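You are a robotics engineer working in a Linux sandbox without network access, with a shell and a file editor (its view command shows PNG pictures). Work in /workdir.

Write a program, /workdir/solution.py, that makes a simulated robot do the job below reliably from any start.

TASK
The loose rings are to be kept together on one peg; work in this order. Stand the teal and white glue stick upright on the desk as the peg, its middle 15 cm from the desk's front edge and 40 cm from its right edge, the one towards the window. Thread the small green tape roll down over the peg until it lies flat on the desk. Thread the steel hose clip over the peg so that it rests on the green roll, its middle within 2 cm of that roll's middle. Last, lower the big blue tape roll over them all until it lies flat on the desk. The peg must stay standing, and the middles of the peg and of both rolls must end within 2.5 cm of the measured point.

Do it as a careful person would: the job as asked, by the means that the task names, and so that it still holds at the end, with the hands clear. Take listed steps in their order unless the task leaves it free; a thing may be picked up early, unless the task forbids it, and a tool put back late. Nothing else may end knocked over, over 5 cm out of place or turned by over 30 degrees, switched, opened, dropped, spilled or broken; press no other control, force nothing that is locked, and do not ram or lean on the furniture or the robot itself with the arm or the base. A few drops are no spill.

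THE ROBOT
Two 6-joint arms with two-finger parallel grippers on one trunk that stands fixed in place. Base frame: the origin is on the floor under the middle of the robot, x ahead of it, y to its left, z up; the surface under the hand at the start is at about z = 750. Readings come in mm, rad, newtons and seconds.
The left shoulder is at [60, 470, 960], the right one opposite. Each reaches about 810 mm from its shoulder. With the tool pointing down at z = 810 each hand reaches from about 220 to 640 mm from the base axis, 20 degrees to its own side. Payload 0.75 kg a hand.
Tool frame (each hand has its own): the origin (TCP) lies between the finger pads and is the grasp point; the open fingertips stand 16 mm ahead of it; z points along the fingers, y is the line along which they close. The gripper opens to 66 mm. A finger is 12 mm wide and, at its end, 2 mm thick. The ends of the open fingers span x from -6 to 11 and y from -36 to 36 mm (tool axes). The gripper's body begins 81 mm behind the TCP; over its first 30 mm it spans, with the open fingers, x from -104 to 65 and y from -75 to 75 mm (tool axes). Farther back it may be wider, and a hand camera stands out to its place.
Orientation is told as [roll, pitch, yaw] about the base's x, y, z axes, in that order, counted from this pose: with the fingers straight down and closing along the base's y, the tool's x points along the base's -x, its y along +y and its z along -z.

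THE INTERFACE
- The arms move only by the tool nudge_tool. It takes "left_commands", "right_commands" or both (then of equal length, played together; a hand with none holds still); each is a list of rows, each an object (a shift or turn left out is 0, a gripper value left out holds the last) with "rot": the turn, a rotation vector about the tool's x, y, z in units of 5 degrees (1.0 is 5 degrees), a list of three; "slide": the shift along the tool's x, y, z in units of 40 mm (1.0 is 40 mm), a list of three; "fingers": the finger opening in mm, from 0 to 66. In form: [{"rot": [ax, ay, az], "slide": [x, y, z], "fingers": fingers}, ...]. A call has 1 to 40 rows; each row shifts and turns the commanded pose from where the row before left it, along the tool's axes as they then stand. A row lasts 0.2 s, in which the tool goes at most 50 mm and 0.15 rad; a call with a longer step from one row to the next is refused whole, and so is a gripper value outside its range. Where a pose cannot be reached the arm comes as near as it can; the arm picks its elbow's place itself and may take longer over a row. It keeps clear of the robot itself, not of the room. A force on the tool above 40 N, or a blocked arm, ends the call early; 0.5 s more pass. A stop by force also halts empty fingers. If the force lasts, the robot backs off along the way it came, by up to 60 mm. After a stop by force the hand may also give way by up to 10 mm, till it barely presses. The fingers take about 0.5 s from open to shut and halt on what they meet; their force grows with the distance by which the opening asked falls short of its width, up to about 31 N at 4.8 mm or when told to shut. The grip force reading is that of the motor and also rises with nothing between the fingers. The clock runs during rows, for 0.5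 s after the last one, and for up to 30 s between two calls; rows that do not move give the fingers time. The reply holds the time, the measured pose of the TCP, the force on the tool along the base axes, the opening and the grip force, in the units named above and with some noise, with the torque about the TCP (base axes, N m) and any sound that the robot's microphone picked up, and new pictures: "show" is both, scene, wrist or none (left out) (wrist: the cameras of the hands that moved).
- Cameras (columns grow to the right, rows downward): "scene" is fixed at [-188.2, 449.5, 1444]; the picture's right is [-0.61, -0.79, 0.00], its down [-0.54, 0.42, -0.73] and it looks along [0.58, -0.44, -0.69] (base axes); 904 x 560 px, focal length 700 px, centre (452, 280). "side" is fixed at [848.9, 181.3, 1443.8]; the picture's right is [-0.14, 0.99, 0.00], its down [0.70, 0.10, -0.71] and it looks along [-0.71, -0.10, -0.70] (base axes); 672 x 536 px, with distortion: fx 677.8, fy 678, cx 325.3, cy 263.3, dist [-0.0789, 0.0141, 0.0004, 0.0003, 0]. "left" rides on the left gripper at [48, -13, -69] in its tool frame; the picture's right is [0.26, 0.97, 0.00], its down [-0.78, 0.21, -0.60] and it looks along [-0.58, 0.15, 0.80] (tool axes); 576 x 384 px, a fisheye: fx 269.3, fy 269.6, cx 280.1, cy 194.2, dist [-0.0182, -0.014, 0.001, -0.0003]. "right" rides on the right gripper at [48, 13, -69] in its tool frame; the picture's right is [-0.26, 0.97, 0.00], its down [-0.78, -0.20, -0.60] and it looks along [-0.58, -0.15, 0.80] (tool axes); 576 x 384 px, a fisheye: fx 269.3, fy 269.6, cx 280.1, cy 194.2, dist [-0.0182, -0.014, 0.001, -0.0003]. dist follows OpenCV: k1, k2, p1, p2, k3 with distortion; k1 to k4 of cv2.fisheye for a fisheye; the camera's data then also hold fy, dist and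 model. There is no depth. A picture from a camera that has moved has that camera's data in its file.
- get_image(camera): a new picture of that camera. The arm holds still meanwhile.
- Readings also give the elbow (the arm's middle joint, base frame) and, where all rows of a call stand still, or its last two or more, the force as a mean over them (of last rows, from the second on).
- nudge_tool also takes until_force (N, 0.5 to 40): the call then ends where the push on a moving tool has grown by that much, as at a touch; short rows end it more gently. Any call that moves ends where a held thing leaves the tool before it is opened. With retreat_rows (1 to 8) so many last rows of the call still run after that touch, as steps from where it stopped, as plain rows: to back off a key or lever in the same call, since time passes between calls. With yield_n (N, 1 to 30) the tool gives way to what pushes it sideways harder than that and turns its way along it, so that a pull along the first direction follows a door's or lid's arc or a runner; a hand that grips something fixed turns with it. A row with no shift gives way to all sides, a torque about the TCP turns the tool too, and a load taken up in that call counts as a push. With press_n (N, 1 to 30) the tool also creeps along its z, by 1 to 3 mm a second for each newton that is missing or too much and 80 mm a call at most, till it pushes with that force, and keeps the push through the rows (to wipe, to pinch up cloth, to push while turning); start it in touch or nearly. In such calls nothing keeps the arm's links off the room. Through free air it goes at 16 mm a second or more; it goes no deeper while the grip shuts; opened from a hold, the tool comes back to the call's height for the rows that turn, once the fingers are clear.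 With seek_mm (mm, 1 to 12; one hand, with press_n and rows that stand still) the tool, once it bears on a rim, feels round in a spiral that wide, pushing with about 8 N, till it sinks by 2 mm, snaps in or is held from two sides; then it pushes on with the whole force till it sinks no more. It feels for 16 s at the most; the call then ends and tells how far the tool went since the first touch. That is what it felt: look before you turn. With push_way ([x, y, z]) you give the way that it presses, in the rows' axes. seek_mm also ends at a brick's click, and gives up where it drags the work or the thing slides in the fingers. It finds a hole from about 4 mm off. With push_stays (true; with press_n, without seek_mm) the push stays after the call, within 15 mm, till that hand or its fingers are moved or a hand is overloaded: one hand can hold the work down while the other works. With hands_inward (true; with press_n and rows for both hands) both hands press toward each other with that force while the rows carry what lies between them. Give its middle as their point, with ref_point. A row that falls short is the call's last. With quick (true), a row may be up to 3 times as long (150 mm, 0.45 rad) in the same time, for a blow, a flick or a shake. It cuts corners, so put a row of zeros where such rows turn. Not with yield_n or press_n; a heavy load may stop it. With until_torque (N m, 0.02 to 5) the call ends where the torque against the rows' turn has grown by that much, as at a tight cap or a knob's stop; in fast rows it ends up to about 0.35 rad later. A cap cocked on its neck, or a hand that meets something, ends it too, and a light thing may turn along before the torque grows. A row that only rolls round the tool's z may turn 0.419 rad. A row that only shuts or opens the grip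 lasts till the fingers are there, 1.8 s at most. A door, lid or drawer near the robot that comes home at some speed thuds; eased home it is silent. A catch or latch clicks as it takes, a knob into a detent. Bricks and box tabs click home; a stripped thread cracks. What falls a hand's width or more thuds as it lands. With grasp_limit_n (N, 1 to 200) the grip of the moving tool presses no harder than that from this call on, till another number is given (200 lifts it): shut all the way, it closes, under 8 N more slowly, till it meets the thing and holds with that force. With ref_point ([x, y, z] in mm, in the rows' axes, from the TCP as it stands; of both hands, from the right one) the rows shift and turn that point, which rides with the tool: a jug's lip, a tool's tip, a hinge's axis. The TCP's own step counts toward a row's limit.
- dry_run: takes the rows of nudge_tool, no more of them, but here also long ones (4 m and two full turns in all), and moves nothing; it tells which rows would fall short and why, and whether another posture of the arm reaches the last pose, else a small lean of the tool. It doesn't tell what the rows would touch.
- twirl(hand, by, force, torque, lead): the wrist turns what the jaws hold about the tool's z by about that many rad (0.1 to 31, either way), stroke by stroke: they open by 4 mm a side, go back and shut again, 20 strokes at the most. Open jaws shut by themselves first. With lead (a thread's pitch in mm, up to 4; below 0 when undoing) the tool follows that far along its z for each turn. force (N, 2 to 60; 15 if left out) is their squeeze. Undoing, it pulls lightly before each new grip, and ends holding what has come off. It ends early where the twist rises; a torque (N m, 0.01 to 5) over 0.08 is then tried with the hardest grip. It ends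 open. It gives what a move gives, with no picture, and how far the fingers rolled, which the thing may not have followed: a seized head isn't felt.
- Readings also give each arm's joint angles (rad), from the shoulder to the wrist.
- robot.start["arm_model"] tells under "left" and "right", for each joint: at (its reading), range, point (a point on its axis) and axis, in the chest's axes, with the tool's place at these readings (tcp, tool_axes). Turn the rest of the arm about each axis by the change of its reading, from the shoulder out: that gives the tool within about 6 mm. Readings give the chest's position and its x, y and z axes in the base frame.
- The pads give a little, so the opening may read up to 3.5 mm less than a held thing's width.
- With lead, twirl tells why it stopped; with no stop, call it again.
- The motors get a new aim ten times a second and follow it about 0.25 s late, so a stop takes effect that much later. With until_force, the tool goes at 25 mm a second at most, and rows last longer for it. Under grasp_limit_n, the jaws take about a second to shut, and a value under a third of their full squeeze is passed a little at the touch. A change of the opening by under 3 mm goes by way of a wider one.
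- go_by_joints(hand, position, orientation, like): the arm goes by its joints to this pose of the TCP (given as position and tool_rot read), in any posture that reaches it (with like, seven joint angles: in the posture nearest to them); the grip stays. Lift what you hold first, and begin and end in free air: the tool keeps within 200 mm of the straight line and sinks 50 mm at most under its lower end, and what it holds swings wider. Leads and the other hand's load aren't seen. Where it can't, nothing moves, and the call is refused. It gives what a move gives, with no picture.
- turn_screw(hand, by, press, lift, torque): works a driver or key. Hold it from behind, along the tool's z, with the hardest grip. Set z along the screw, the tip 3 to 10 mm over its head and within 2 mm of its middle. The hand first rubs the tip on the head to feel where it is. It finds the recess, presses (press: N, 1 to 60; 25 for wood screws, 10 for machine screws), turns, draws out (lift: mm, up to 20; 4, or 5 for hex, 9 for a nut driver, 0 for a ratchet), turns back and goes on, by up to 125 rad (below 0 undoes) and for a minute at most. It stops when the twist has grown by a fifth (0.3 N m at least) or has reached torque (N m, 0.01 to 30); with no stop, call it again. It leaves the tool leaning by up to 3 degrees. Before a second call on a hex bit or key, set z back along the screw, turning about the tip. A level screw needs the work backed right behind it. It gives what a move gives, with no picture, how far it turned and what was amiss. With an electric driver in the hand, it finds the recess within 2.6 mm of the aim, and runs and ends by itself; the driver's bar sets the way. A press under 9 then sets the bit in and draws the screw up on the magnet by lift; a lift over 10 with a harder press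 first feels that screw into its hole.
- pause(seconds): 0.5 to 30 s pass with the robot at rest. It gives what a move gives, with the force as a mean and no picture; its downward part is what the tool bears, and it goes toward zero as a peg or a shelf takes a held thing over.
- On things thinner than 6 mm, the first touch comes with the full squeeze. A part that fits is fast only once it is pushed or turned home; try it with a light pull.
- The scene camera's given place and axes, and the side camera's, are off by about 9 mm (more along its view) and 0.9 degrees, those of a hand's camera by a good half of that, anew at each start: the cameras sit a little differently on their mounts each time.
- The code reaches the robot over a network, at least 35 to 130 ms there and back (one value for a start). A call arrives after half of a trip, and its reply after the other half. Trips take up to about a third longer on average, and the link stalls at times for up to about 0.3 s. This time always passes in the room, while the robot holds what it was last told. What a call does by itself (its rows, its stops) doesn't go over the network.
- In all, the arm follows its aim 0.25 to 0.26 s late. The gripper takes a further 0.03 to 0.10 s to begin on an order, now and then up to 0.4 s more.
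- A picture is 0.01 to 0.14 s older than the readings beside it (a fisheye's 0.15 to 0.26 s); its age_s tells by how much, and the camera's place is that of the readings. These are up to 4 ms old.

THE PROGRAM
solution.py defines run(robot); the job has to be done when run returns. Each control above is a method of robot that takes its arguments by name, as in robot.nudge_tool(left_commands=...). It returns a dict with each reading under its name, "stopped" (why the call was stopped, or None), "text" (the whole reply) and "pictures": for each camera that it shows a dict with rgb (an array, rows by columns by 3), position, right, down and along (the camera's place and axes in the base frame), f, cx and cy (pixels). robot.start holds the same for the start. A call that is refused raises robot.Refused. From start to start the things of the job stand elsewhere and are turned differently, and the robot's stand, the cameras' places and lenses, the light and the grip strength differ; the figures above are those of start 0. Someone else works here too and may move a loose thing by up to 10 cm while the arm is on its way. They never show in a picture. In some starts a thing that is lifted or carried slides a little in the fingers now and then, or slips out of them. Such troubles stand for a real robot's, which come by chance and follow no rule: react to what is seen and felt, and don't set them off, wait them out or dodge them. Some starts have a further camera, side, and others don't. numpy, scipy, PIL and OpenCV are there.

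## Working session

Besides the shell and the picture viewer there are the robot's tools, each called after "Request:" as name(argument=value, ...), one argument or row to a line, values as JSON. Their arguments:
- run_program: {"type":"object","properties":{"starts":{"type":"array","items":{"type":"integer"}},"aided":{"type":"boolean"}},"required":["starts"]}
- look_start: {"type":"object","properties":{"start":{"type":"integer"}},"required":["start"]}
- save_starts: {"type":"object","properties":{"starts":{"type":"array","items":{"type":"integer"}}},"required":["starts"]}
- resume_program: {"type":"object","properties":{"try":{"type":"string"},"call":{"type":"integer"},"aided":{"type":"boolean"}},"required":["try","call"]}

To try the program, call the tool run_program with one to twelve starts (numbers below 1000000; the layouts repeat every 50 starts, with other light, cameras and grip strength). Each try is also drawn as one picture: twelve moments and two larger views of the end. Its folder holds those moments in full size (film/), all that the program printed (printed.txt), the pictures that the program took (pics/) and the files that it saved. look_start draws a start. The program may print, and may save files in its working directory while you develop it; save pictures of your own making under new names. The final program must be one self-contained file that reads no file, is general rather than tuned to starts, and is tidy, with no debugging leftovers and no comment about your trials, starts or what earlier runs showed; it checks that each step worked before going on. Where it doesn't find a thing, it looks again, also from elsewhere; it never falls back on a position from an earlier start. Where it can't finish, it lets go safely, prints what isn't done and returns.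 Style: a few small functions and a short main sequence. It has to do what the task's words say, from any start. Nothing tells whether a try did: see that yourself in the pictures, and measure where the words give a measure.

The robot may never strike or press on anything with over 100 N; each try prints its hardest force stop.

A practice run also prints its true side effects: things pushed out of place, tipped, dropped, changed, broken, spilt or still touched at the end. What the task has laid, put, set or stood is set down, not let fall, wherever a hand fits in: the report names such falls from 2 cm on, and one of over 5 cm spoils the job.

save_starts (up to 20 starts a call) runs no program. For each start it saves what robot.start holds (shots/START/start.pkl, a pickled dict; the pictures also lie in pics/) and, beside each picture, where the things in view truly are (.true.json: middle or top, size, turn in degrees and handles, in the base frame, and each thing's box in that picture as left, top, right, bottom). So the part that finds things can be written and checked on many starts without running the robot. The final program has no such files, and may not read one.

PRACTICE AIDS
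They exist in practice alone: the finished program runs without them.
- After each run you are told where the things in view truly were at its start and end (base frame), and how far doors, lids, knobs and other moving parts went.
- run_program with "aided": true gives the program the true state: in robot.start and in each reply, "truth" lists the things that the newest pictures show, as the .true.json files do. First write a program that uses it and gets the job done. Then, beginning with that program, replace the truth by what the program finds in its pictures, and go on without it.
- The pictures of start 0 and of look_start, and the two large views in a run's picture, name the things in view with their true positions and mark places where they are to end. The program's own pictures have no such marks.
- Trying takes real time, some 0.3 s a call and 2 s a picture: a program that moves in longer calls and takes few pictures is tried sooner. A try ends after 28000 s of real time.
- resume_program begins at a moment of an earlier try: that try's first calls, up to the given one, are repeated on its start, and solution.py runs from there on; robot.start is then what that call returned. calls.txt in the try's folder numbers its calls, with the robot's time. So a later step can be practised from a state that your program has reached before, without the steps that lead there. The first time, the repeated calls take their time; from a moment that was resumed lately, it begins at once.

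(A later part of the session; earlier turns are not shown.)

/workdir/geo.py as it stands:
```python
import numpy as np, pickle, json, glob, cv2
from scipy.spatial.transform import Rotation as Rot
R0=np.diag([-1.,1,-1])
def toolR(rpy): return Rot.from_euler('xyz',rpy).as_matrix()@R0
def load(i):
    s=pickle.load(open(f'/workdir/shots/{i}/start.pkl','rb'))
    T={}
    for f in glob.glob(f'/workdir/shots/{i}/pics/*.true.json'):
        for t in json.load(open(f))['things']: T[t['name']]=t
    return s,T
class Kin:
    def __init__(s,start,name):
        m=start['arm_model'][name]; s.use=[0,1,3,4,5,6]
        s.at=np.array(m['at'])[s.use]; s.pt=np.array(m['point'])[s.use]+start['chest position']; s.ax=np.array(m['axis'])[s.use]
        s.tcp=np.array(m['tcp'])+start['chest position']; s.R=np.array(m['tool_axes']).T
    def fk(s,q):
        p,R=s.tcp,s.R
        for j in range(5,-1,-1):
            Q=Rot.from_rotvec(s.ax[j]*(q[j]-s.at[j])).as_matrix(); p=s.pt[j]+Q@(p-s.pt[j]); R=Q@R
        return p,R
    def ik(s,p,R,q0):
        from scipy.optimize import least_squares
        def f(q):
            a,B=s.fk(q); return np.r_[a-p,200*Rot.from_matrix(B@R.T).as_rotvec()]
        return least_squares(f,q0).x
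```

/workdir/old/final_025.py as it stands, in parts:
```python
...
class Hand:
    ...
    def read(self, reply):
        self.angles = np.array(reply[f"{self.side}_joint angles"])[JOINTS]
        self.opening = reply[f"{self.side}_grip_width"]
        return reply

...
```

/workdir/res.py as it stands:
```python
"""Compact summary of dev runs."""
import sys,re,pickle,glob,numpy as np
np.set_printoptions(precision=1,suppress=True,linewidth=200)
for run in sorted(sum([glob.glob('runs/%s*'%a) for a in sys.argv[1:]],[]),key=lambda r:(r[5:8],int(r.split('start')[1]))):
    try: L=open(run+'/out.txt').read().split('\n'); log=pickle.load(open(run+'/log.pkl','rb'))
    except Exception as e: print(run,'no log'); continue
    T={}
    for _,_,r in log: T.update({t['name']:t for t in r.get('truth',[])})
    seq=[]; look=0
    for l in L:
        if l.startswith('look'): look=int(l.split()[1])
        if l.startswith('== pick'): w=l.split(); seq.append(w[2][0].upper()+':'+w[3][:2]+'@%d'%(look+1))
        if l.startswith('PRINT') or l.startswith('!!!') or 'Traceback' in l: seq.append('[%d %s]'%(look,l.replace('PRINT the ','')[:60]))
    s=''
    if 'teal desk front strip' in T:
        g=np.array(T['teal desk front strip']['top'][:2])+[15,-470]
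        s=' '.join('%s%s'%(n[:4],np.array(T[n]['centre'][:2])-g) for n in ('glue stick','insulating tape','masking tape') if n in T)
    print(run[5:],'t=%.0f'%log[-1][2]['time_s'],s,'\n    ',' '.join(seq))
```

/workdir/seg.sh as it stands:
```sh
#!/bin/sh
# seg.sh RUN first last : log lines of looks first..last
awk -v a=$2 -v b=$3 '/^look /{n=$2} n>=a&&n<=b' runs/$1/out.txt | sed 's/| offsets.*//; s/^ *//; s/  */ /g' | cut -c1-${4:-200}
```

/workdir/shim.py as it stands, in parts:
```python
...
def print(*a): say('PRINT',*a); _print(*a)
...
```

Request:
run_program(
  starts=[36,37,38,39,50,75,71,83,67,79],
  aided=true,
)

```text
start 36: the program ran to its end; ended at 343 s after 232 calls; force stops 0; side effects: none; picture: runs/026_start36/film.png
truly, at the start (base frame, mm): glue stick middle [408.0, 41.0, 798.0], turned 179.0 degrees; teal desk front strip top [385.0, 350.0, 750.0], turned -90.0 degrees; insulating tape middle [425.0, -52.0, 759.0], turned 37.0 degrees; hose clip middle [407.0, -255.0, 756.0], turned 86.0 degrees; masking tape middle [401.0, 266.0, 762.0], turned -112.0 degrees; blue-spot cap middle [561.0, 33.0, 821.0], turned -90.0 degrees; mode dial middle [546.0, 131.0, 802.0], turned to 0.0 degrees (shut 0.0, open 60.0); speed dial middle [546.0, 196.0, 802.0], turned to 90.0 degrees (shut 0.0, open 180.0); green-spot cap middle [561.0, -39.0, 821.0], turned -40.0 degrees; blue-topped cylinder middle [561.0, 33.0, 789.0], turned -90.0 degrees; emergency stop button middle [608.0, 129.0, 819.0], slid to 0.0 (shut 0.0, open 6.0); green-topped cylinder middle [561.0, -39.0, 789.0], turned -40.0 degrees; rear belt selector middle [546.0, 262.0, 802.0], turned to 0.0 degrees (shut -45.0, open 45.0); yellow-spot cap middle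 [629.0, 33.0, 821.0], turned 10.0 degrees; pass bin middle [595.0, -155.0, 775.0], turned -90.0 degrees; reset button middle [609.0, 180.0, 794.0], slid to -0.0 (shut 0.0, open 3.0)
truly, at the end (base frame, mm): glue stick middle [402.0, -119.0, 798.0], turned -161.0 degrees; teal desk front strip top [385.0, 350.0, 750.0], turned -90.0 degrees; insulating tape middle [404.0, -118.0, 759.0], turned 48.0 degrees; hose clip middle [405.0, -119.0, 775.0], turned 113.0 degrees; masking tape middle [404.0, -116.0, 762.0], turned 143.0 degrees; front belt selector middle [546.0, 328.0, 802.0], turned to 0.0 degrees (shut -45.0, open 45.0); rear belt selector middle [546.0, 262.0, 802.0], turned to 0.0 degrees (shut -45.0, open 45.0); speed dial middle [546.0, 196.0, 802.0], turned to 90.0 degrees (shut 0.0, open 180.0); speed table note middle [569.0, 429.0, 751.0]; power switch middle [609.0, 340.0, 796.0], turned to 11.0 degrees (shut -11.0, open 11.0); reject bin middle [595.0, -285.0, 775.0], turned -90.0 degrees; mode dial middle [546.0, 131.0, 802.0], turned to 0.0 degrees (shut 0.0, open 60.0); jog button middle [609.0, 215.0, 794.0], slid to -0.0 (shut 0.0, open 3.0); reset button middle [609.0, 180.0, 794.0], slid to -0.0 (shut 0.0, open 3.0); pass bin middle [595.0, -155.0, 775.0], turned -90.0 degrees; emergency stop button middle [608.0, 129.0, 819.0], slid to 0.0 (shut 0.0, open 6.0)
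truly, parts that move: mode dial turns from 0 (shut) to 60 (open) degrees: 0 at the start, 0 to 0 on the way, 0 at the end; speed dial turns from 0 (shut) to 180 (open) degrees: 90 at the start, 90 to 90 on the way, 90 at the end; emergency stop button slides from 0 (shut) to 6 (open) mm: 0 at the start, 0 to 0 on the way, 0 at the end; rear belt selector turns from -45 (shut) to 45 (open) degrees: 0 at the start, 0 to 0 on the way, 0 at the end; reset button slides from 0 (shut) to 3 (open) mm: -0 at the start, -0 to -0 on the way, -0 at the end; front belt selector turns from -45 (shut) to 45 (open) degrees: 0 at the start, 0 to 0 on the way, 0 at the end; power switch turns from -11 (shut) to 11 (open) degrees: 11 at the start, 11 to 11 on the way, 11 at the end; jog button slides from 0 (shut) to 3 (open) mm: -0 at the start, -0 to -0 on the way, -0 at the end
Trying again: the hose clip lies otherwise than planned.
The peg stands with all three rings on it.

start 37: the program ran to its end; ended at 385 s after 245 calls; force stops 0; side effects: none; picture: runs/026_start37/film.png
truly, at the start (base frame, mm): glue stick middle [488.0, 127.0, 798.0], turned -31.0 degrees; teal desk front strip top [385.0, 450.0, 750.0], turned -90.0 degrees; insulating tape middle [331.0, -15.0, 759.0], turned 1.0 degrees; hose clip middle [459.0, -160.0, 756.0], turned -95.0 degrees; masking tape middle [388.0, 365.0, 762.0], turned 82.0 degrees; speed dial middle [546.0, 296.0, 802.0], turned to 90.0 degrees (shut 0.0, open 180.0); mode dial middle [546.0, 231.0, 802.0], turned to 0.0 degrees (shut 0.0, open 60.0); rear belt selector middle [546.0, 362.0, 802.0], turned to 0.0 degrees (shut -45.0, open 45.0); blue-spot cap middle [561.0, 133.0, 821.0], turned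 -90.0 degrees; emergency stop button middle [608.0, 229.0, 819.0], slid to 0.0 (shut 0.0, open 6.0); front belt selector middle [546.0, 428.0, 802.0], turned to 0.0 degrees (shut -45.0, open 45.0); reset button middle [609.0, 280.0, 794.0], slid to -0.0 (shut 0.0, open 3.0); jog button middle [609.0, 315.0, 794.0], slid to -0.0 (shut 0.0, open 3.0); blue-topped cylinder middle [561.0, 133.0, 789.0], turned -90.0 degrees; green-spot cap middle [561.0, 61.0, 821.0], turned -40.0 degrees; yellow-spot cap middle [629.0, 133.0, 821.0], turned 10.0 degrees
truly, at the end (base frame, mm): glue stick middle [403.0, -18.0, 798.0], turned -90.0 degrees; teal desk front strip top [385.0, 450.0, 750.0], turned -90.0 degrees; insulating tape middle [403.0, -15.0, 759.0], turned 9.0 degrees; hose clip middle [400.0, -17.0, 775.0], turned -51.0 degrees; masking tape middle [405.0, -16.0, 762.0], turned 119.0 degrees; rear belt selector middle [546.0, 362.0, 802.0], turned to 0.0 degrees (shut -45.0, open 45.0); front belt selector middle [546.0, 428.0, 802.0], turned to 0.0 degrees (shut -45.0, open 45.0); speed dial middle [546.0, 296.0, 802.0], turned to 90.0 degrees (shut 0.0, open 180.0); mode dial middle [546.0, 231.0, 802.0], turned to 0.0 degrees (shut 0.0, open 60.0); power switch middle [609.0, 440.0, 796.0], turned to 11.0 degrees (shut -11.0, open 11.0); jog button middle [609.0, 315.0, 794.0], slid to -0.0 (shut 0.0, open 3.0); reset button middle [609.0, 280.0, 794.0], slid to -0.0 (shut 0.0, open 3.0); emergency stop button middle [608.0, 229.0, 819.0], slid to 0.0 (shut 0.0, open 6.0); speed table note middle [569.0, 529.0, 751.0]; blue-spot cap middle [561.0, 133.0, 821.0], turned -90.0 degrees; reject bin middle [595.0, -185.0, 775.0], turned -90.0 degrees
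truly, parts that move: speed dial turns from 0 (shut) to 180 (open) degrees: 90 at the start, 90 to 90 on the way, 90 at the end; mode dial turns from 0 (shut) to 60 (open) degrees: 0 at the start, 0 to 0 on the way, 0 at the end; rear belt selector turns from -45 (shut) to 45 (open) degrees: 0 at the start, 0 to 0 on the way, 0 at the end; emergency stop button slides from 0 (shut) to 6 (open) mm: 0 at the start, 0 to 0 on the way, 0 at the end; front belt selector turns from -45 (shut) to 45 (open) degrees: 0 at the start, 0 to 0 on the way, 0 at the end; reset button slides from 0 (shut) to 3 (open) mm: -0 at the start, -0 to -0 on the way, -0 at the end; jog button slides from 0 (shut) to 3 (open) mm: -0 at the start, -0 to -0 on the way, -0 at the end; power switch turns from -11 (shut) to 11 (open) degrees: 11 at the start, 11 to 11 on the way, 11 at the end
The peg stands with all three rings on it.

start 38: the program ran to its end; ended at 459 s after 286 calls; force stops 0; side effects: none; picture: runs/026_start38/film.png
truly, at the start (base frame, mm): glue stick middle [488.0, 89.0, 798.0], turned 15.0 degrees; teal desk front strip top [385.0, 400.0, 750.0], turned -90.0 degrees; insulating tape middle [347.0, 47.0, 759.0], turned -19.0 degrees; hose clip middle [462.0, -223.0, 756.0], turned -95.0 degrees; masking tape middle [443.0, 240.0, 762.0], turned -10.0 degrees; mode dial middle [546.0, 181.0, 802.0], turned to 0.0 degrees (shut 0.0, open 60.0); speed dial middle [546.0, 246.0, 802.0], turned to 90.0 degrees (shut 0.0, open 180.0); blue-spot cap middle [561.0, 83.0, 821.0], turned -90.0 degrees; rear belt selector middle [546.0, 312.0, 802.0], turned to 0.0 degrees (shut -45.0, open 45.0); emergency stop button middle [608.0, 179.0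, 819.0], slid to 0.0 (shut 0.0, open 6.0); blue-topped cylinder middle [561.0, 83.0, 789.0], turned -90.0 degrees; reset button middle [609.0, 230.0, 794.0], slid to -0.0 (shut 0.0, open 3.0); green-spot cap middle [561.0, 11.0, 821.0], turned -40.0 degrees; front belt selector middle [546.0, 378.0, 802.0], turned to 0.0 degrees (shut -45.0, open 45.0); jog button middle [609.0, 265.0, 794.0], slid to -0.0 (shut 0.0, open 3.0); yellow-spot cap middle [629.0, 83.0, 821.0], turned 10.0 degrees
truly, at the end (base frame, mm): glue stick middle [402.0, -69.0, 798.0], turned -48.0 degrees; teal desk front strip top [385.0, 400.0, 750.0], turned -90.0 degrees; insulating tape middle [403.0, -71.0, 759.0], turned -16.0 degrees; hose clip middle [398.0, -75.0, 775.0], turned -60.0 degrees; masking tape middle [401.0, -68.0, 762.0], turned -151.0 degrees; front belt selector middle [546.0, 378.0, 802.0], turned to 0.0 degrees (shut -45.0, open 45.0); rear belt selector middle [546.0, 312.0, 802.0], turned to 0.0 degrees (shut -45.0, open 45.0); speed dial middle [546.0, 246.0, 802.0], turned to 90.0 degrees (shut 0.0, open 180.0); power switch middle [609.0, 390.0, 796.0], turned to 11.0 degrees (shut -11.0, open 11.0); mode dial middle [546.0, 181.0, 802.0], turned to 0.0 degrees (shut 0.0, open 60.0); speed table note middle [569.0, 479.0, 751.0]; jog button middle [609.0, 265.0, 794.0], slid to -0.0 (shut 0.0, open 3.0); reset button middle [609.0, 230.0, 794.0], slid to -0.0 (shut 0.0, open 3.0); reject bin middle [595.0, -235.0, 775.0], turned -90.0 degrees; emergency stop button middle [608.0, 179.0, 819.0], slid to 0.0 (shut 0.0, open 6.0); blue-spot cap middle [561.0, 83.0, 821.0], turned -90.0 degrees
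truly, parts that move: mode dial turns from 0 (shut) to 60 (open) degrees: 0 at the start, 0 to 0 on the way, 0 at the end; speed dial turns from 0 (shut) to 180 (open) degrees: 90 at the start, 90 to 90 on the way, 90 at the end; rear belt selector turns from -45 (shut) to 45 (open) degrees: 0 at the start, 0 to 0 on the way, 0 at the end; emergency stop button slides from 0 (shut) to 6 (open) mm: 0 at the start, 0 to 0 on the way, 0 at the end; reset button slides from 0 (shut) to 3 (open) mm: -0 at the start, -0 to -0 on the way, -0 at the end; front belt selector turns from -45 (shut) to 45 (open) degrees: 0 at the start, 0 to 0 on the way, 0 at the end; jog button slides from 0 (shut) to 3 (open) mm: -0 at the start, -0 to -0 on the way, -0 at the end; power switch turns from -11 (shut) to 11 (open) degrees: 11 at the start, 11 to 11 on the way, 11 at the end
Trying again: the green tape roll is not where it was.
The peg stands with all three rings on it.

start 39: the program ran to its end; ended at 372 s after 253 calls; force stops 0; side effects: none; picture: runs/026_start39/film.png
truly, at the start (base frame, mm): glue stick middle [472.0, 159.0, 798.0], turned 130.0 degrees; teal desk front strip top [385.0, 450.0, 750.0], turned -90.0 degrees; insulating tape middle [333.0, 72.0, 759.0], turned 25.0 degrees; hose clip middle [293.0, -102.0, 756.0], turned 66.0 degrees; masking tape middle [454.0, 351.0, 762.0], turned 158.0 degrees; speed dial middle [546.0, 296.0, 802.0], turned to 90.0 degrees (shut 0.0, open 180.0); mode dial middle [546.0, 231.0, 802.0], turned to 0.0 degrees (shut 0.0, open 60.0); rear belt selector middle [546.0, 362.0, 802.0], turned to 0.0 degrees (shut -45.0, open 45.0); emergency stop button middle [608.0, 229.0, 819.0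], slid to 0.0 (shut 0.0, open 6.0); blue-spot cap middle [561.0, 133.0, 821.0], turned -90.0 degrees; reset button middle [609.0, 280.0, 794.0], slid to -0.0 (shut 0.0, open 3.0); jog button middle [609.0, 315.0, 794.0], slid to -0.0 (shut 0.0, open 3.0); front belt selector middle [546.0, 428.0, 802.0], turned to 0.0 degrees (shut -45.0, open 45.0); blue-topped cylinder middle [561.0, 133.0, 789.0], turned -90.0 degrees; yellow-spot cap middle [629.0, 133.0, 821.0], turned 10.0 degrees; power switch middle [609.0, 440.0, 796.0], turned to 11.0 degrees (shut -11.0, open 11.0)
truly, at the end (base frame, mm): glue stick middle [402.0, -19.0, 798.0], turned 70.0 degrees; teal desk front strip top [385.0, 450.0, 750.0], turned -90.0 degrees; insulating tape middle [404.0, -21.0, 759.0], turned 24.0 degrees; hose clip middle [403.0, -23.0, 775.0], turned -16.0 degrees; masking tape middle [401.0, -21.0, 762.0], turned 76.0 degrees; rear belt selector middle [546.0, 362.0, 802.0], turned to 0.0 degrees (shut -45.0, open 45.0); front belt selector middle [546.0, 428.0, 802.0], turned to 0.0 degrees (shut -45.0, open 45.0); speed dial middle [546.0, 296.0, 802.0], turned to 90.0 degrees (shut 0.0, open 180.0); mode dial middle [546.0, 231.0, 802.0], turned to 0.0 degrees (shut 0.0, open 60.0); power switch middle [609.0, 440.0, 796.0], turned to 11.0 degrees (shut -11.0, open 11.0); jog button middle [609.0, 315.0, 794.0], slid to -0.0 (shut 0.0, open 3.0); reset button middle [609.0, 280.0, 794.0], slid to -0.0 (shut 0.0, open 3.0); emergency stop button middle [608.0, 229.0, 819.0], slid to 0.0 (shut 0.0, open 6.0); speed table note middle [569.0, 529.0, 751.0]; blue-spot cap middle [561.0, 133.0, 821.0], turned -90.0 degrees; blue-topped cylinder middle [561.0, 133.0, 789.0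], turned -90.0 degrees
truly, parts that move: speed dial turns from 0 (shut) to 180 (open) degrees: 90 at the start, 90 to 90 on the way, 90 at the end; mode dial turns from 0 (shut) to 60 (open) degrees: 0 at the start, 0 to 0 on the way, 0 at the end; rear belt selector turns from -45 (shut) to 45 (open) degrees: 0 at the start, 0 to 0 on the way, 0 at the end; emergency stop button slides from 0 (shut) to 6 (open) mm: 0 at the start, 0 to 0 on the way, 0 at the end; reset button slides from 0 (shut) to 3 (open) mm: -0 at the start, -0 to -0 on the way, -0 at the end; jog button slides from 0 (shut) to 3 (open) mm: -0 at the start, -0 to -0 on the way, -0 at the end; front belt selector turns from -45 (shut) to 45 (open) degrees: 0 at the start, 0 to 0 on the way, 0 at the end; power switch turns from -11 (shut) to 11 (open) degrees: 11 at the start, 11 to 11 on the way, 11 at the end
The peg stands with all three rings on it.

start 50: the program ran to its end; ended at 386 s after 254 calls; force stops 0; side effects: none; picture: runs/026_start50/film.png
truly, at the start (base frame, mm): glue stick middle [461.0, 128.0, 798.0], turned 107.0 degrees; teal desk front strip top [385.0, 400.0, 750.0], turned -90.0 degrees; insulating tape middle [450.0, 8.0, 759.0], turned -76.0 degrees; hose clip middle [309.0, -174.0, 756.0], turned -58.0 degrees; masking tape middle [310.0, 334.0, 762.0], turned 21.0 degrees; speed dial middle [546.0, 246.0, 802.0], turned to 90.0 degrees (shut 0.0, open 180.0); mode dial middle [546.0, 181.0, 802.0], turned to 0.0 degrees (shut 0.0, open 60.0); rear belt selector middle [546.0, 312.0, 802.0], turned to 0.0 degrees (shut -45.0, open 45.0); blue-spot cap middle [561.0, 83.0, 821.0], turned -90.0 degrees; emergency stop button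 middle [608.0, 179.0, 819.0], slid to 0.0 (shut 0.0, open 6.0); front belt selector middle [546.0, 378.0, 802.0], turned to 0.0 degrees (shut -45.0, open 45.0); reset button middle [609.0, 230.0, 794.0], slid to -0.0 (shut 0.0, open 3.0); jog button middle [609.0, 265.0, 794.0], slid to -0.0 (shut 0.0, open 3.0); blue-topped cylinder middle [561.0, 83.0, 789.0], turned -90.0 degrees; green-spot cap middle [561.0, 11.0, 821.0], turned -40.0 degrees; yellow-spot cap middle [629.0, 83.0, 821.0], turned 10.0 degrees
truly, at the end (base frame, mm): glue stick middle [401.0, -66.0, 798.0], turned 57.0 degrees; teal desk front strip top [385.0, 400.0, 750.0], turned -90.0 degrees; insulating tape middle [404.0, -66.0, 759.0], turned -56.0 degrees; hose clip middle [400.0, -69.0, 775.0], turned -58.0 degrees; masking tape middle [404.0, -63.0, 762.0], turned -62.0 degrees; front belt selector middle [546.0, 378.0, 802.0], turned to 0.0 degrees (shut -45.0, open 45.0); rear belt selector middle [546.0, 312.0, 802.0], turned to 0.0 degrees (shut -45.0, open 45.0); speed dial middle [546.0, 246.0, 802.0], turned to 90.0 degrees (shut 0.0, open 180.0); power switch middle [609.0, 390.0, 796.0], turned to 11.0 degrees (shut -11.0, open 11.0); speed table note middle [569.0, 479.0, 751.0]; mode dial middle [546.0, 181.0, 802.0], turned to 0.0 degrees (shut 0.0, open 60.0); jog button middle [609.0, 265.0, 794.0], slid to -0.0 (shut 0.0, open 3.0); reset button middle [609.0, 230.0, 794.0], slid to -0.0 (shut 0.0, open 3.0); reject bin middle [595.0, -235.0, 775.0], turned -90.0 degrees; emergency stop button middle [608.0, 179.0, 819.0], slid to 0.0 (shut 0.0, open 6.0); blue-spot cap middle [561.0, 83.0, 821.0], turned -90.0 degrees
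truly, parts that move: speed dial turns from 0 (shut) to 180 (open) degrees: 90 at the start, 90 to 90 on the way, 90 at the end; mode dial turns from 0 (shut) to 60 (open) degrees: 0 at the start, 0 to 0 on the way, 0 at the end; rear belt selector turns from -45 (shut) to 45 (open) degrees: 0 at the start, 0 to 0 on the way, 0 at the end; emergency stop button slides from 0 (shut) to 6 (open) mm: 0 at the start, 0 to 0 on the way, 0 at the end; front belt selector turns from -45 (shut) to 45 (open) degrees: 0 at the start, 0 to 0 on the way, 0 at the end; reset button slides from 0 (shut) to 3 (open) mm: -0 at the start, -0 to -0 on the way, -0 at the end; jog button slides from 0 (shut) to 3 (open) mm: -0 at the start, -0 to -0 on the way, -0 at the end; power switch turns from -11 (shut) to 11 (open) degrees: 11 at the start, 11 to 11 on the way, 11 at the end
Trying again: the hose clip lies otherwise than planned.
The peg stands with all three rings on it.

start 75: the program ran to its end; ended at 392 s after 267 calls; force stops 0; side effects: none; picture: runs/026_start75/film.png
truly, at the start (base frame, mm): glue stick middle [488.0, 171.0, 798.0], turned -21.0 degrees; teal desk front strip top [435.0, 450.0, 750.0], turned -90.0 degrees; insulating tape middle [342.0, 91.0, 759.0], turned 174.0 degrees; hose clip middle [364.0, -63.0, 756.0], turned -147.0 degrees; masking tape middle [427.0, 333.0, 762.0], turned -145.0 degrees; rear belt selector middle [596.0, 362.0, 802.0], turned to 0.0 degrees (shut -45.0, open 45.0); speed dial middle [596.0, 296.0, 802.0], turned to 90.0 degrees (shut 0.0, open 180.0); front belt selector middle [596.0, 428.0, 802.0], turned to 0.0 degrees (shut -45.0, open 45.0); mode dial middle [596.0, 231.0, 802.0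], turned to 0.0 degrees (shut 0.0, open 60.0); jog button middle [659.0, 315.0, 794.0], slid to -0.0 (shut 0.0, open 3.0); reset button middle [659.0, 280.0, 794.0], slid to -0.0 (shut 0.0, open 3.0); emergency stop button middle [658.0, 229.0, 819.0], slid to 0.0 (shut 0.0, open 6.0); power switch middle [659.0, 440.0, 796.0], turned to 11.0 degrees (shut -11.0, open 11.0); blue-spot cap middle [611.0, 133.0, 821.0], turned -90.0 degrees; blue-topped cylinder middle [611.0, 133.0, 789.0], turned -90.0 degrees; speed table note middle [619.0, 529.0, 751.0]
truly, at the end (base frame, mm): glue stick middle [453.0, -19.0, 798.0], turned -61.0 degrees; teal desk front strip top [435.0, 450.0, 750.0], turned -90.0 degrees; insulating tape middle [454.0, -16.0, 759.0], turned 144.0 degrees; hose clip middle [453.0, -13.0, 775.0], turned 167.0 degrees; masking tape middle [456.0, -17.0, 762.0], turned -174.0 degrees; rear belt selector middle [596.0, 362.0, 802.0], turned to 0.0 degrees (shut -45.0, open 45.0); front belt selector middle [596.0, 428.0, 802.0], turned to 0.0 degrees (shut -45.0, open 45.0); speed dial middle [596.0, 296.0, 802.0], turned to 90.0 degrees (shut 0.0, open 180.0); mode dial middle [596.0, 231.0, 802.0], turned to 0.0 degrees (shut 0.0, open 60.0); power switch middle [659.0, 440.0, 796.0], turned to 11.0 degrees (shut -11.0, open 11.0); jog button middle [659.0, 315.0, 794.0], slid to -0.0 (shut 0.0, open 3.0); reset button middle [659.0, 280.0, 794.0], slid to -0.0 (shut 0.0, open 3.0); speed table note middle [619.0, 529.0, 751.0]; emergency stop button middle [658.0, 229.0, 819.0], slid to 0.0 (shut 0.0, open 6.0); blue-spot cap middle [611.0, 133.0, 821.0], turned -90.0 degrees; blue-topped cylinder middle [611.0, 133.0, 789.0], turned -90.0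 degrees
truly, parts that move: rear belt selector turns from -45 (shut) to 45 (open) degrees: 0 at the start, 0 to 0 on the way, 0 at the end; speed dial turns from 0 (shut) to 180 (open) degrees: 90 at the start, 90 to 90 on the way, 90 at the end; front belt selector turns from -45 (shut) to 45 (open) degrees: 0 at the start, 0 to 0 on the way, 0 at the end; mode dial turns from 0 (shut) to 60 (open) degrees: 0 at the start, 0 to 0 on the way, 0 at the end; jog button slides from 0 (shut) to 3 (open) mm: -0 at the start, -0 to -0 on the way, -0 at the end; reset button slides from 0 (shut) to 3 (open) mm: -0 at the start, -0 to -0 on the way, -0 at the end; emergency stop button slides from 0 (shut) to 6 (open) mm: 0 at the start, 0 to 0 on the way, 0 at the end; power switch turns from -11 (shut) to 11 (open) degrees: 11 at the start, 11 to 11 on the way, 11 at the end
The peg stands with all three rings on it.

start 71: the program ran to its end; ended at 258 s after 179 calls; force stops 0; side effects: none; picture: runs/026_start71/film.png
truly, at the start (base frame, mm): glue stick middle [465.0, -42.0, 798.0], turned -152.0 degrees; teal desk front strip top [385.0, 350.0, 750.0], turned -90.0 degrees; insulating tape middle [334.0, -51.0, 759.0], turned 0.0 degrees; hose clip middle [326.0, -139.0, 756.0], turned 119.0 degrees; masking tape middle [323.0, 126.0, 762.0], turned -71.0 degrees; blue-spot cap middle [561.0, 33.0, 821.0], turned -90.0 degrees; mode dial middle [546.0, 131.0, 802.0], turned to 0.0 degrees (shut 0.0, open 60.0); green-spot cap middle [561.0, -39.0, 821.0], turned -40.0 degrees; blue-topped cylinder middle [561.0, 33.0, 789.0], turned -90.0 degrees; speed dial middle [546.0, 196.0, 802.0], turned to 90.0 degrees (shut 0.0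, open 180.0); green-topped cylinder middle [561.0, -39.0, 789.0], turned -40.0 degrees; emergency stop button middle [608.0, 129.0, 819.0], slid to 0.0 (shut 0.0, open 6.0); yellow-spot cap middle [629.0, 33.0, 821.0], turned 10.0 degrees; reject bin middle [595.0, -285.0, 775.0], turned -90.0 degrees; orange-spot cap middle [629.0, -39.0, 821.0], turned 60.0 degrees; yellow-topped cylinder middle [629.0, 33.0, 789.0], turned 10.0 degrees
truly, at the end (base frame, mm): glue stick middle [403.0, -119.0, 798.0], turned -124.0 degrees; teal desk front strip top [385.0, 350.0, 750.0], turned -90.0 degrees; insulating tape middle [405.0, -115.0, 759.0], turned -50.0 degrees; hose clip middle [409.0, -114.0, 775.0], turned 125.0 degrees; masking tape middle [403.0, -119.0, 762.0], turned -143.0 degrees; front belt selector middle [546.0, 328.0, 802.0], turned to 0.0 degrees (shut -45.0, open 45.0); rear belt selector middle [546.0, 262.0, 802.0], turned to 0.0 degrees (shut -45.0, open 45.0); speed table note middle [569.0, 429.0, 751.0]; speed dial middle [546.0, 196.0, 802.0], turned to 90.0 degrees (shut 0.0, open 180.0); power switch middle [609.0, 340.0, 796.0], turned to 11.0 degrees (shut -11.0, open 11.0); reject bin middle [595.0, -285.0, 775.0], turned -90.0 degrees; mode dial middle [546.0, 131.0, 802.0], turned to 0.0 degrees (shut 0.0, open 60.0); jog button middle [609.0, 215.0, 794.0], slid to -0.0 (shut 0.0, open 3.0); front drive wheel middle [641.0, 534.0, 801.0], turned to 0.0 degrees (shut 0.0, open 360.0); reset button middle [609.0, 180.0, 794.0], slid to -0.0 (shut 0.0, open 3.0); sensor lead middle [634.0, 522.0, 759.0]
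truly, parts that move: mode dial turns from 0 (shut) to 60 (open) degrees: 0 at the start, 0 to 0 on the way, 0 at the end; speed dial turns from 0 (shut) to 180 (open) degrees: 90 at the start, 90 to 90 on the way, 90 at the end; emergency stop button slides from 0 (shut) to 6 (open) mm: 0 at the start, 0 to 0 on the way, 0 at the end; front belt selector turns from -45 (shut) to 45 (open) degrees: 0 at the start, 0 to 0 on the way, 0 at the end; rear belt selector turns from -45 (shut) to 45 (open) degrees: 0 at the start, 0 to 0 on the way, 0 at the end; power switch turns from -11 (shut) to 11 (open) degrees: 11 at the start, 11 to 11 on the way, 11 at the end; jog button slides from 0 (shut) to 3 (open) mm: -0 at the start, -0 to -0 on the way, -0 at the end; reset button slides from 0 (shut) to 3 (open) mm: -0 at the start, -0 to -0 on the way, -0 at the end
The peg stands with all three rings on it.

start 83: the program ran to its end; ended at 403 s after 265 calls; force stops 0; side effects: none; picture: runs/026_start83/film.png
truly, at the start (base frame, mm): glue stick middle [487.0, 83.0, 798.0], turned -132.0 degrees; teal desk front strip top [385.0, 350.0, 750.0], turned -90.0 degrees; insulating tape middle [378.0, -40.0, 759.0], turned -88.0 degrees; hose clip middle [452.0, -208.0, 756.0], turned -73.0 degrees; masking tape middle [386.0, 229.0, 762.0], turned -147.0 degrees; mode dial middle [546.0, 131.0, 802.0], turned to 0.0 degrees (shut 0.0, open 60.0); speed dial middle [546.0, 196.0, 802.0], turned to 90.0 degrees (shut 0.0, open 180.0); blue-spot cap middle [561.0, 33.0, 821.0], turned -90.0 degrees; rear belt selector middle [546.0, 262.0, 802.0], turned to 0.0 degrees (shut -45.0, open 45.0); emergency stop button middle [608.0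, 129.0, 819.0], slid to 0.0 (shut 0.0, open 6.0); blue-topped cylinder middle [561.0, 33.0, 789.0], turned -90.0 degrees; reset button middle [609.0, 180.0, 794.0], slid to -0.0 (shut 0.0, open 3.0); green-spot cap middle [561.0, -39.0, 821.0], turned -40.0 degrees; jog button middle [609.0, 215.0, 794.0], slid to -0.0 (shut 0.0, open 3.0); front belt selector middle [546.0, 328.0, 802.0], turned to 0.0 degrees (shut -45.0, open 45.0); yellow-spot cap middle [629.0, 33.0, 821.0], turned 10.0 degrees
truly, at the end (base frame, mm): glue stick middle [403.0, -118.0, 798.0], turned 167.0 degrees; teal desk front strip top [385.0, 350.0, 750.0], turned -90.0 degrees; insulating tape middle [404.0, -121.0, 759.0], turned -69.0 degrees; hose clip middle [401.0, -122.0, 775.0], turned -24.0 degrees; masking tape middle [404.0, -117.0, 762.0], turned 106.0 degrees; front belt selector middle [546.0, 328.0, 802.0], turned to 0.0 degrees (shut -45.0, open 45.0); rear belt selector middle [546.0, 262.0, 802.0], turned to 0.0 degrees (shut -45.0, open 45.0); speed dial middle [546.0, 196.0, 802.0], turned to 90.0 degrees (shut 0.0, open 180.0); speed table note middle [569.0, 429.0, 751.0]; power switch middle [609.0, 340.0, 796.0], turned to 11.0 degrees (shut -11.0, open 11.0); reject bin middle [595.0, -285.0, 775.0], turned -90.0 degrees; mode dial middle [546.0, 131.0, 802.0], turned to 0.0 degrees (shut 0.0, open 60.0); jog button middle [609.0, 215.0, 794.0], slid to -0.0 (shut 0.0, open 3.0); reset button middle [609.0, 180.0, 794.0], slid to -0.0 (shut 0.0, open 3.0); front drive wheel middle [641.0, 534.0, 801.0], turned to 0.0 degrees (shut 0.0, open 360.0); sensor lead middle [634.0, 522.0, 759.0]
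truly, parts that move: mode dial turns from 0 (shut) to 60 (open) degrees: 0 at the start, 0 to 0 on the way, 0 at the end; speed dial turns from 0 (shut) to 180 (open) degrees: 90 at the start, 90 to 90 on the way, 90 at the end; rear belt selector turns from -45 (shut) to 45 (open) degrees: 0 at the start, 0 to 0 on the way, 0 at the end; emergency stop button slides from 0 (shut) to 6 (open) mm: 0 at the start, 0 to 0 on the way, 0 at the end; reset button slides from 0 (shut) to 3 (open) mm: -0 at the start, -0 to -0 on the way, -0 at the end; jog button slides from 0 (shut) to 3 (open) mm: -0 at the start, -0 to -0 on the way, -0 at the end; front belt selector turns from -45 (shut) to 45 (open) degrees: 0 at the start, 0 to 0 on the way, 0 at the end; power switch turns from -11 (shut) to 11 (open) degrees: 11 at the start, 11 to 11 on the way, 11 at the end
The peg stands with all three rings on it.

start 67: the program ran to its end; ended at 380 s after 242 calls; force stops 0; side effects: none; picture: runs/026_start67/film.png
truly, at the start (base frame, mm): glue stick middle [442.0, 29.0, 798.0], turned -55.0 degrees; teal desk front strip top [385.0, 400.0, 750.0], turned -90.0 degrees; insulating tape middle [278.0, 19.0, 759.0], turned -163.0 degrees; hose clip middle [348.0, -237.0, 756.0], turned -89.0 degrees; masking tape middle [364.0, 191.0, 762.0], turned 165.0 degrees; mode dial middle [546.0, 181.0, 802.0], turned to 0.0 degrees (shut 0.0, open 60.0); speed dial middle [546.0, 246.0, 802.0], turned to 90.0 degrees (shut 0.0, open 180.0); blue-spot cap middle [561.0, 83.0, 821.0], turned -90.0 degrees; emergency stop button middle [608.0, 179.0, 819.0], slid to 0.0 (shut 0.0, open 6.0); rear belt selector middle [546.0, 312.0, 802.0],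 turned to 0.0 degrees (shut -45.0, open 45.0); blue-topped cylinder middle [561.0, 83.0, 789.0], turned -90.0 degrees; green-spot cap middle [561.0, 11.0, 821.0], turned -40.0 degrees; reset button middle [609.0, 230.0, 794.0], slid to -0.0 (shut 0.0, open 3.0); yellow-spot cap middle [629.0, 83.0, 821.0], turned 10.0 degrees; jog button middle [609.0, 265.0, 794.0], slid to -0.0 (shut 0.0, open 3.0); green-topped cylinder middle [561.0, 11.0, 789.0], turned -40.0 degrees
truly, at the end (base frame, mm): glue stick middle [403.0, -67.0, 798.0], turned -76.0 degrees; teal desk front strip top [385.0, 400.0, 750.0], turned -90.0 degrees; insulating tape middle [403.0, -67.0, 759.0], turned 116.0 degrees; hose clip middle [399.0, -69.0, 775.0], turned -70.0 degrees; masking tape middle [401.0, -64.0, 762.0], turned 44.0 degrees; front belt selector middle [546.0, 378.0, 802.0], turned to 0.0 degrees (shut -45.0, open 45.0); rear belt selector middle [546.0, 312.0, 802.0], turned to 0.0 degrees (shut -45.0, open 45.0); speed dial middle [546.0, 246.0, 802.0], turned to 90.0 degrees (shut 0.0, open 180.0); mode dial middle [546.0, 181.0, 802.0], turned to 0.0 degrees (shut 0.0, open 60.0); speed table note middle [569.0, 479.0, 751.0]; jog button middle [609.0, 265.0, 794.0], slid to -0.0 (shut 0.0, open 3.0); reset button middle [609.0, 230.0, 794.0], slid to -0.0 (shut 0.0, open 3.0); reject bin middle [595.0, -235.0, 775.0], turned -90.0 degrees; emergency stop button middle [608.0, 179.0, 819.0], slid to 0.0 (shut 0.0, open 6.0); blue-spot cap middle [561.0, 83.0, 821.0], turned -90.0 degrees; front drive wheel middle [641.0, 584.0, 801.0], turned to 0.0 degrees (shut 0.0, open 360.0)
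truly, parts that move: mode dial turns from 0 (shut) to 60 (open) degrees: 0 at the start, 0 to 0 on the way, 0 at the end; speed dial turns from 0 (shut) to 180 (open) degrees: 90 at the start, 90 to 90 on the way, 90 at the end; emergency stop button slides from 0 (shut) to 6 (open) mm: 0 at the start, 0 to 0 on the way, 0 at the end; rear belt selector turns from -45 (shut) to 45 (open) degrees: 0 at the start, 0 to 0 on the way, 0 at the end; reset button slides from 0 (shut) to 3 (open) mm: -0 at the start, -0 to -0 on the way, -0 at the end; jog button slides from 0 (shut) to 3 (open) mm: -0 at the start, -0 to -0 on the way, -0 at the end; front belt selector turns from -45 (shut) to 45 (open) degrees: 0 at the start, 0 to 0 on the way, 0 at the end; power switch turns from -11 (shut) to 11 (open) degrees: 11 at the start, 11 to 11 on the way, 11 at the end
Trying again: the blue tape roll lies otherwise than planned.
The peg stands with all three rings on it.

start 79: the program ran to its end; ended at 465 s after 294 calls; force stops 0; side effects: none; picture: runs/026_start79/film.png
truly, at the start (base frame, mm): glue stick middle [438.0, 159.0, 798.0], turned -58.0 degrees; teal desk front strip top [385.0, 450.0, 750.0], turned -90.0 degrees; insulating tape middle [412.0, 64.0, 759.0], turned 69.0 degrees; hose clip middle [397.0, -168.0, 756.0], turned -176.0 degrees; masking tape middle [299.0, 378.0, 762.0], turned 11.0 degrees; mode dial middle [546.0, 231.0, 802.0], turned to 0.0 degrees (shut 0.0, open 60.0); blue-spot cap middle [561.0, 133.0, 821.0], turned -90.0 degrees; speed dial middle [546.0, 296.0, 802.0], turned to 90.0 degrees (shut 0.0, open 180.0); green-spot cap middle [561.0, 61.0, 821.0], turned -40.0 degrees; emergency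 stop button middle [608.0, 229.0, 819.0], slid to 0.0 (shut 0.0, open 6.0); rear belt selector middle [546.0, 362.0, 802.0], turned to 0.0 degrees (shut -45.0, open 45.0); blue-topped cylinder middle [561.0, 133.0, 789.0], turned -90.0 degrees; pass bin middle [595.0, -55.0, 775.0], turned -90.0 degrees; green-topped cylinder middle [561.0, 61.0, 789.0], turned -40.0 degrees; reject bin middle [595.0, -185.0, 775.0], turned -90.0 degrees; reset button middle [609.0, 280.0, 794.0], slid to -0.0 (shut 0.0, open 3.0)
truly, at the end (base frame, mm): glue stick middle [402.0, -18.0, 798.0], turned -94.0 degrees; teal desk front strip top [385.0, 450.0, 750.0], turned -90.0 degrees; insulating tape middle [405.0, -18.0, 759.0], turned 61.0 degrees; hose clip middle [404.0, -17.0, 775.0], turned 158.0 degrees; masking tape middle [402.0, -16.0, 762.0], turned -43.0 degrees; rear belt selector middle [546.0, 362.0, 802.0], turned to 0.0 degrees (shut -45.0, open 45.0); front belt selector middle [546.0, 428.0, 802.0], turned to 0.0 degrees (shut -45.0, open 45.0); speed dial middle [546.0, 296.0, 802.0], turned to 90.0 degrees (shut 0.0, open 180.0); mode dial middle [546.0, 231.0, 802.0], turned to 0.0 degrees (shut 0.0, open 60.0); power switch middle [609.0, 440.0, 796.0], turned to 11.0 degrees (shut -11.0, open 11.0); jog button middle [609.0, 315.0, 794.0], slid to -0.0 (shut 0.0, open 3.0); reset button middle [609.0, 280.0, 794.0], slid to -0.0 (shut 0.0, open 3.0); emergency stop button middle [608.0, 229.0, 819.0], slid to 0.0 (shut 0.0, open 6.0); speed table note middle [569.0, 529.0, 751.0]; blue-spot cap middle [561.0, 133.0, 821.0], turned -90.0 degrees; blue-topped cylinder middle [561.0, 133.0, 789.0], turned -90.0 degrees
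truly, parts that move: mode dial turns from 0 (shut) to 60 (open) degrees: 0 at the start, 0 to 0 on the way, 0 at the end; speed dial turns from 0 (shut) to 180 (open) degrees: 90 at the start, 90 to 90 on the way, 90 at the end; emergency stop button slides from 0 (shut) to 6 (open) mm: 0 at the start, 0 to 0 on the way, 0 at the end; rear belt selector turns from -45 (shut) to 45 (open) degrees: 0 at the start, 0 to 0 on the way, 0 at the end; reset button slides from 0 (shut) to 3 (open) mm: -0 at the start, -0 to -0 on the way, -0 at the end; front belt selector turns from -45 (shut) to 45 (open) degrees: 0 at the start, 0 to 0 on the way, 0 at the end; power switch turns from -11 (shut) to 11 (open) degrees: 11 at the start, 11 to 11 on the way, 11 at the end; jog button slides from 0 (shut) to 3 (open) mm: -0 at the start, -0 to -0 on the way, -0 at the end
The peg stands with all three rings on it.
```

```bash
cd /workdir; python3 res.py 026 | sed 's/PRINT //g; s/Trying again: //g; s/\[[0-9]* The peg stands.*//' | cut -c1-250; cat > t_margin.py <<'EOF'
"""for dev runs: desk looks, calibration looks, and how far things were pushed by picks and by lowering"""
import sys,glob,re,pickle,numpy as np
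for run in sorted(sum([glob.glob('runs/%s*'%a) for a in sys.argv[1:]],[])):
    L=open(run+'/out.txt').read().split('\n')
    nd=sum(l.startswith('look') for l in L[:[i for i,l in enumerate(L) if "'blue " in l][0]])
    cal=[l.split('match')[1].split()[0] for l in L if 'fit finger' in l]
    print(run[5:],'desk looks',nd,'cal',*cal)
EOF
python3 t_margin.py 026; ./seg.sh 026_start38 36 42 | grep -v "fit desk" | cut -c1-150 | head -40
```

```text
026_start36 t=343 glue[2. 1.] insu[4. 2.] mask[4. 4.] 
     R:gl@6 R:gr@21 R:ho@38 [41 the hose clip lies otherwise than planne] R:ho@42 L:bl@58 R:bl@75 
026_start37 t=384 glue[3. 2.] insu[3. 5.] mask[5. 4.] 
     L:gl@6 R:gl@21 R:gr@36 R:ho@53 L:bl@69 R:bl@86 
026_start38 t=459 glue[2. 1.] insu[ 3. -1.] mask[1. 2.] 
     L:gl@6 R:gl@21 R:gr@36 [39 the green tape roll is not where it was.] R:gr@48 R:ho@65 L:bl@81 R:bl@98 
026_start39 t=372 glue[2. 1.] insu[ 4. -1.] mask[ 1. -1.] 
     L:gl@6 R:gl@21 R:gr@36 R:ho@53 L:bl@69 R:bl@86 
026_start50 t=386 glue[1. 4.] insu[4. 4.] mask[4. 7.] 
     L:gl@6 R:gl@21 R:gr@36 R:ho@53 [53 the hose clip lies otherwise than planne] R:ho@54 L:bl@70 R:bl@87 
026_start67 t=380 glue[3. 3.] insu[3. 3.] mask[1. 6.] 
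     R:gl@6 R:gr@21 R:ho@38 L:bl@54 [56 the blue tape roll lies otherwise than p] L:bl@57 R:bl@74 
026_start71 t=258 glue[3. 1.] insu[5. 5.] mask[3. 1.] 
     R:gl@6 R:gr@21 R:ho@38 R:bl@54 
026_start75 t=392 glue[3. 1.] insu[4. 4.] mask[6. 3.] 
     L:gl@6 R:gl@21 R:gr@36 R:ho@53 L:bl@69 R:bl@86 
026_start79 t=465 glue[2. 2.] insu[5. 2.] mask[2. 4.] 
     L:gl@6 R:gl@21 L:gr@36 R:gr@53 R:ho@70 L:bl@86 R:bl@103 
026_start83 t=403 glue[3. 2.] insu[ 4. -1.] mask[4. 3.] 
     L:gl@6 R:gl@21 R:gr@36 R:ho@53 L:bl@69 R:bl@86 
026_start36 desk looks 2 cal 0.97 0.94
026_start37 desk looks 2 cal 0.94 1.00
026_start38 desk looks 2 cal 0.97 0.98
026_start39 desk looks 2 cal 0.94 0.92
026_start50 desk looks 2 cal 0.97 0.95
026_start67 desk looks 2 cal 0.97 1.00
026_start71 desk looks 2 cal 0.95 0.92
026_start75 desk looks 2 cal 0.94 1.00
026_start79 desk looks 2 cal 0.96 1.00
026_start83 desk looks 2 cal 0.98 0.94
look 36 right [331.5 2.8 899.9] ['green']
fit glue s vis 1.00 match 0.91 shift [ 0.5 -0.8 -0.2] [ 0. -0.2 -0. ]
fit green vis 1.00 match 0.97 shift [0.3 0.2 0.8] [ 0. -0. -0.1]
seen desk err[ 5.9 -1.1 0. ]; glue err[ 2.4 -1. 0.3]; green err[ 1. -2.2 -0. ] 
glide right [348.1 45.1 900. ] yaw 70 lean 20 err [-0.7 -0.9 -1.3] t=152
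look 37 right [347.4 44.3 898.7] ['green']
fit green vis 0.81 match 0.98 shift [-0.7 0.1 -0.2] [-0. -0.1 0. ]
seen desk err[ 5.9 -1.1 0. ]; green err[ 0.9 -2.2 -0. ] 
glide right [348. 45.1 843.8] yaw 70 lean 20 err [0.9 2. 2.2] t=156
look 38 right [349. 47.1 846. ] ['green']
fit green vis 0.94 match 0.84 shift [ 0.2 -0.7 -0.3] [ 0.1 -0.1 -0. ]
fit blue t vis 1.00 match 1.00 shift [ 1.5 0.7 -1.7] [-0.1 -0.2 -0.1]
seen green err[ 0.8 -2. 0. ]; blue err[-0.4 -2.6 -0.1] 
glide right [347.9 45.3 813.8] yaw 70 lean 20 err [1. 0.6 0.5] t=158
look 39 right [348.9 45.8 814.3] ['green']
fit green vis 1.00 match 0.02 shift [-0.1 0. 0. ] [-0. -0. 0.]
fit blue t vis 1.00 match 1.00 shift [ 0.1 1.2 -1.4] [-0. -0.2 0.1]
best green 0.08 [487.2 49.5 750. ] 18889 0.3s
seen blue err[-0.4 -2.4 -0.1] 
PRINT Trying again: the green tape roll is not where it was.
glide right [348.9 45.3 900. ] yaw 70 lean 20 err [-1.5 -2.1 -5.8] t=162
glide right [ 300. -380. 980.] yaw 20 lean 0 err [1.1 3.2 8.5] t=168
glide left [360.9 269.7 900.4] yaw -40 lean 0 err [-0.8 4. -4. ] t=170
fingers 66 -> 66.2
look 40 left [360.8 272.4 896.1] ['green']
fit blue t vis 1.00 match 0.95 shift [2.1 0.6 0.5] [-0.1 -0.2 0. ]
best green 0.11 [399.1 161.3 750. ] 25277 0.4s
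seen desk err[ 5.9 -1.1 0. ]; blue err[-0.1 -1.8 -0.2] 
glide left [320.5 309.4 900.3] yaw -20 lean 0 err [ 0.2 -1.2 3.4] t=174
look 41 left [320.7 308.1 903.7] ['green']
fit blue t vis 0.98 match 0.99 shift [-0.1 0.3 -0.8] [0. 0.1 0. ]
best green 0.19 [453.1 138. 750. ] 24319 0.6s
seen desk err[ 5.9 -1. 0. ]; blue err[-0.1 -2. -0.2] 
glide left [361.9 109.7 900.3] yaw -40 lean 0 err [-0.4 3.4 -6.1] t=179
look 42 left [361.5 113.1 894.2] ['green']
fit blue t vis 1.00 match 0.97 shift [ 0.7 1.2 -0.7] [0.1 0.1 0. ]
best green 0.28 [303.3 -37.7 750. ] 24339 0.5s
seen desk err[ 5.9 -1. 0. ]; blue err[ 0.1 -1.8 -0.2] 
glide left [440.5 350.2 900.4] yaw 60 lean 0 err [ 1.7 -1.9 2.3] t=186
```

```bash
cd /workdir; cat mkfault.py fault.py; python3 mkfault.py 9:p 26:p 30:p 37:p; tail -5 solution.py | cut -c1-200
```

```text
"""mkfault.py layout:mode ... appends practice-only fault injection to the dev solution.py"""
import sys
from geo import load
table={}
for a in sys.argv[1:]:
    i,m=a.split(':'); table[tuple(load(int(i)%50)[1]['glue stick']['centre'][:2])]=m
open('solution.py','a').write('''
# practice-only fault injection, to exercise the recovery
_table=%r
_place=place; _done=[]; _mode=[]; _find=find_desk
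def find_desk(world):
    c=np.array(SPY.truth['glue stick']['centre'][:2]); _mode.append(_table[min(_table,key=lambda k:np.hypot(*(c-k)))]); _find(world)
def place(world,hand,tool,target):
    name,off=_mode[0][0],float(_mode[0][1:] or 0); thing={'p':world.peg,'g':world.green,'c':world.clip,'b':world.blue}[name]
    if hand.load is thing and not _done and (name=='p' or apart(target()[:3,3],world.goal)<25):
        _done.append(1); rng=np.random.default_rng(int(abs(hand.frame[0,3]*1000))); say('== FAULT drop',_mode)
        if name=='p':
            a=rng.uniform(0,6.28); f=rng.uniform(.2,.8)
            hand.glide(shifted(hand.frame,np.r_[difference(tool,hand.frame)[:2]*f,-30,.3*np.cos(a),.3*np.sin(a),0]))
        else:
            hand.travel(shifted(tool,unit(difference(hand.frame,tool)[:3]*[1,1,0])*off))
        hand.fingers(66 if name!='b' else 30); hand.fingers(0)
    return _place(world,hand,tool,target)
'''%table)
# practice-only fault injection, to exercise the recovery
_place=place; _done=[]
def place(world,hand,tool,target):
    if hand.load is world.peg and not _done:
        _done.append(1); rng=np.random.default_rng(int(abs(hand.frame[0,3]*1000)))
        a=rng.uniform(0,6.28); f=rng.uniform(.2,.8)
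        mid=shifted(hand.frame,np.r_[difference(tool,hand.frame)[:2]*f,-30,.3*np.cos(a),.3*np.sin(a),0])
        say('== FAULT drop peg'); hand.glide(mid); hand.fingers(60); hand.fingers(0)
    return _place(world,hand,tool,target)
            hand.glide(shifted(hand.frame,np.r_[difference(tool,hand.frame)[:2]*f,-30,.3*np.cos(a),.3*np.sin(a),0]))
        else:
            hand.travel(shifted(tool,unit(difference(hand.frame,tool)[:3]*[1,1,0])*off))
        hand.fingers(66 if name!='b' else 30); hand.fingers(0)
    return _place(world,hand,tool,target)
```

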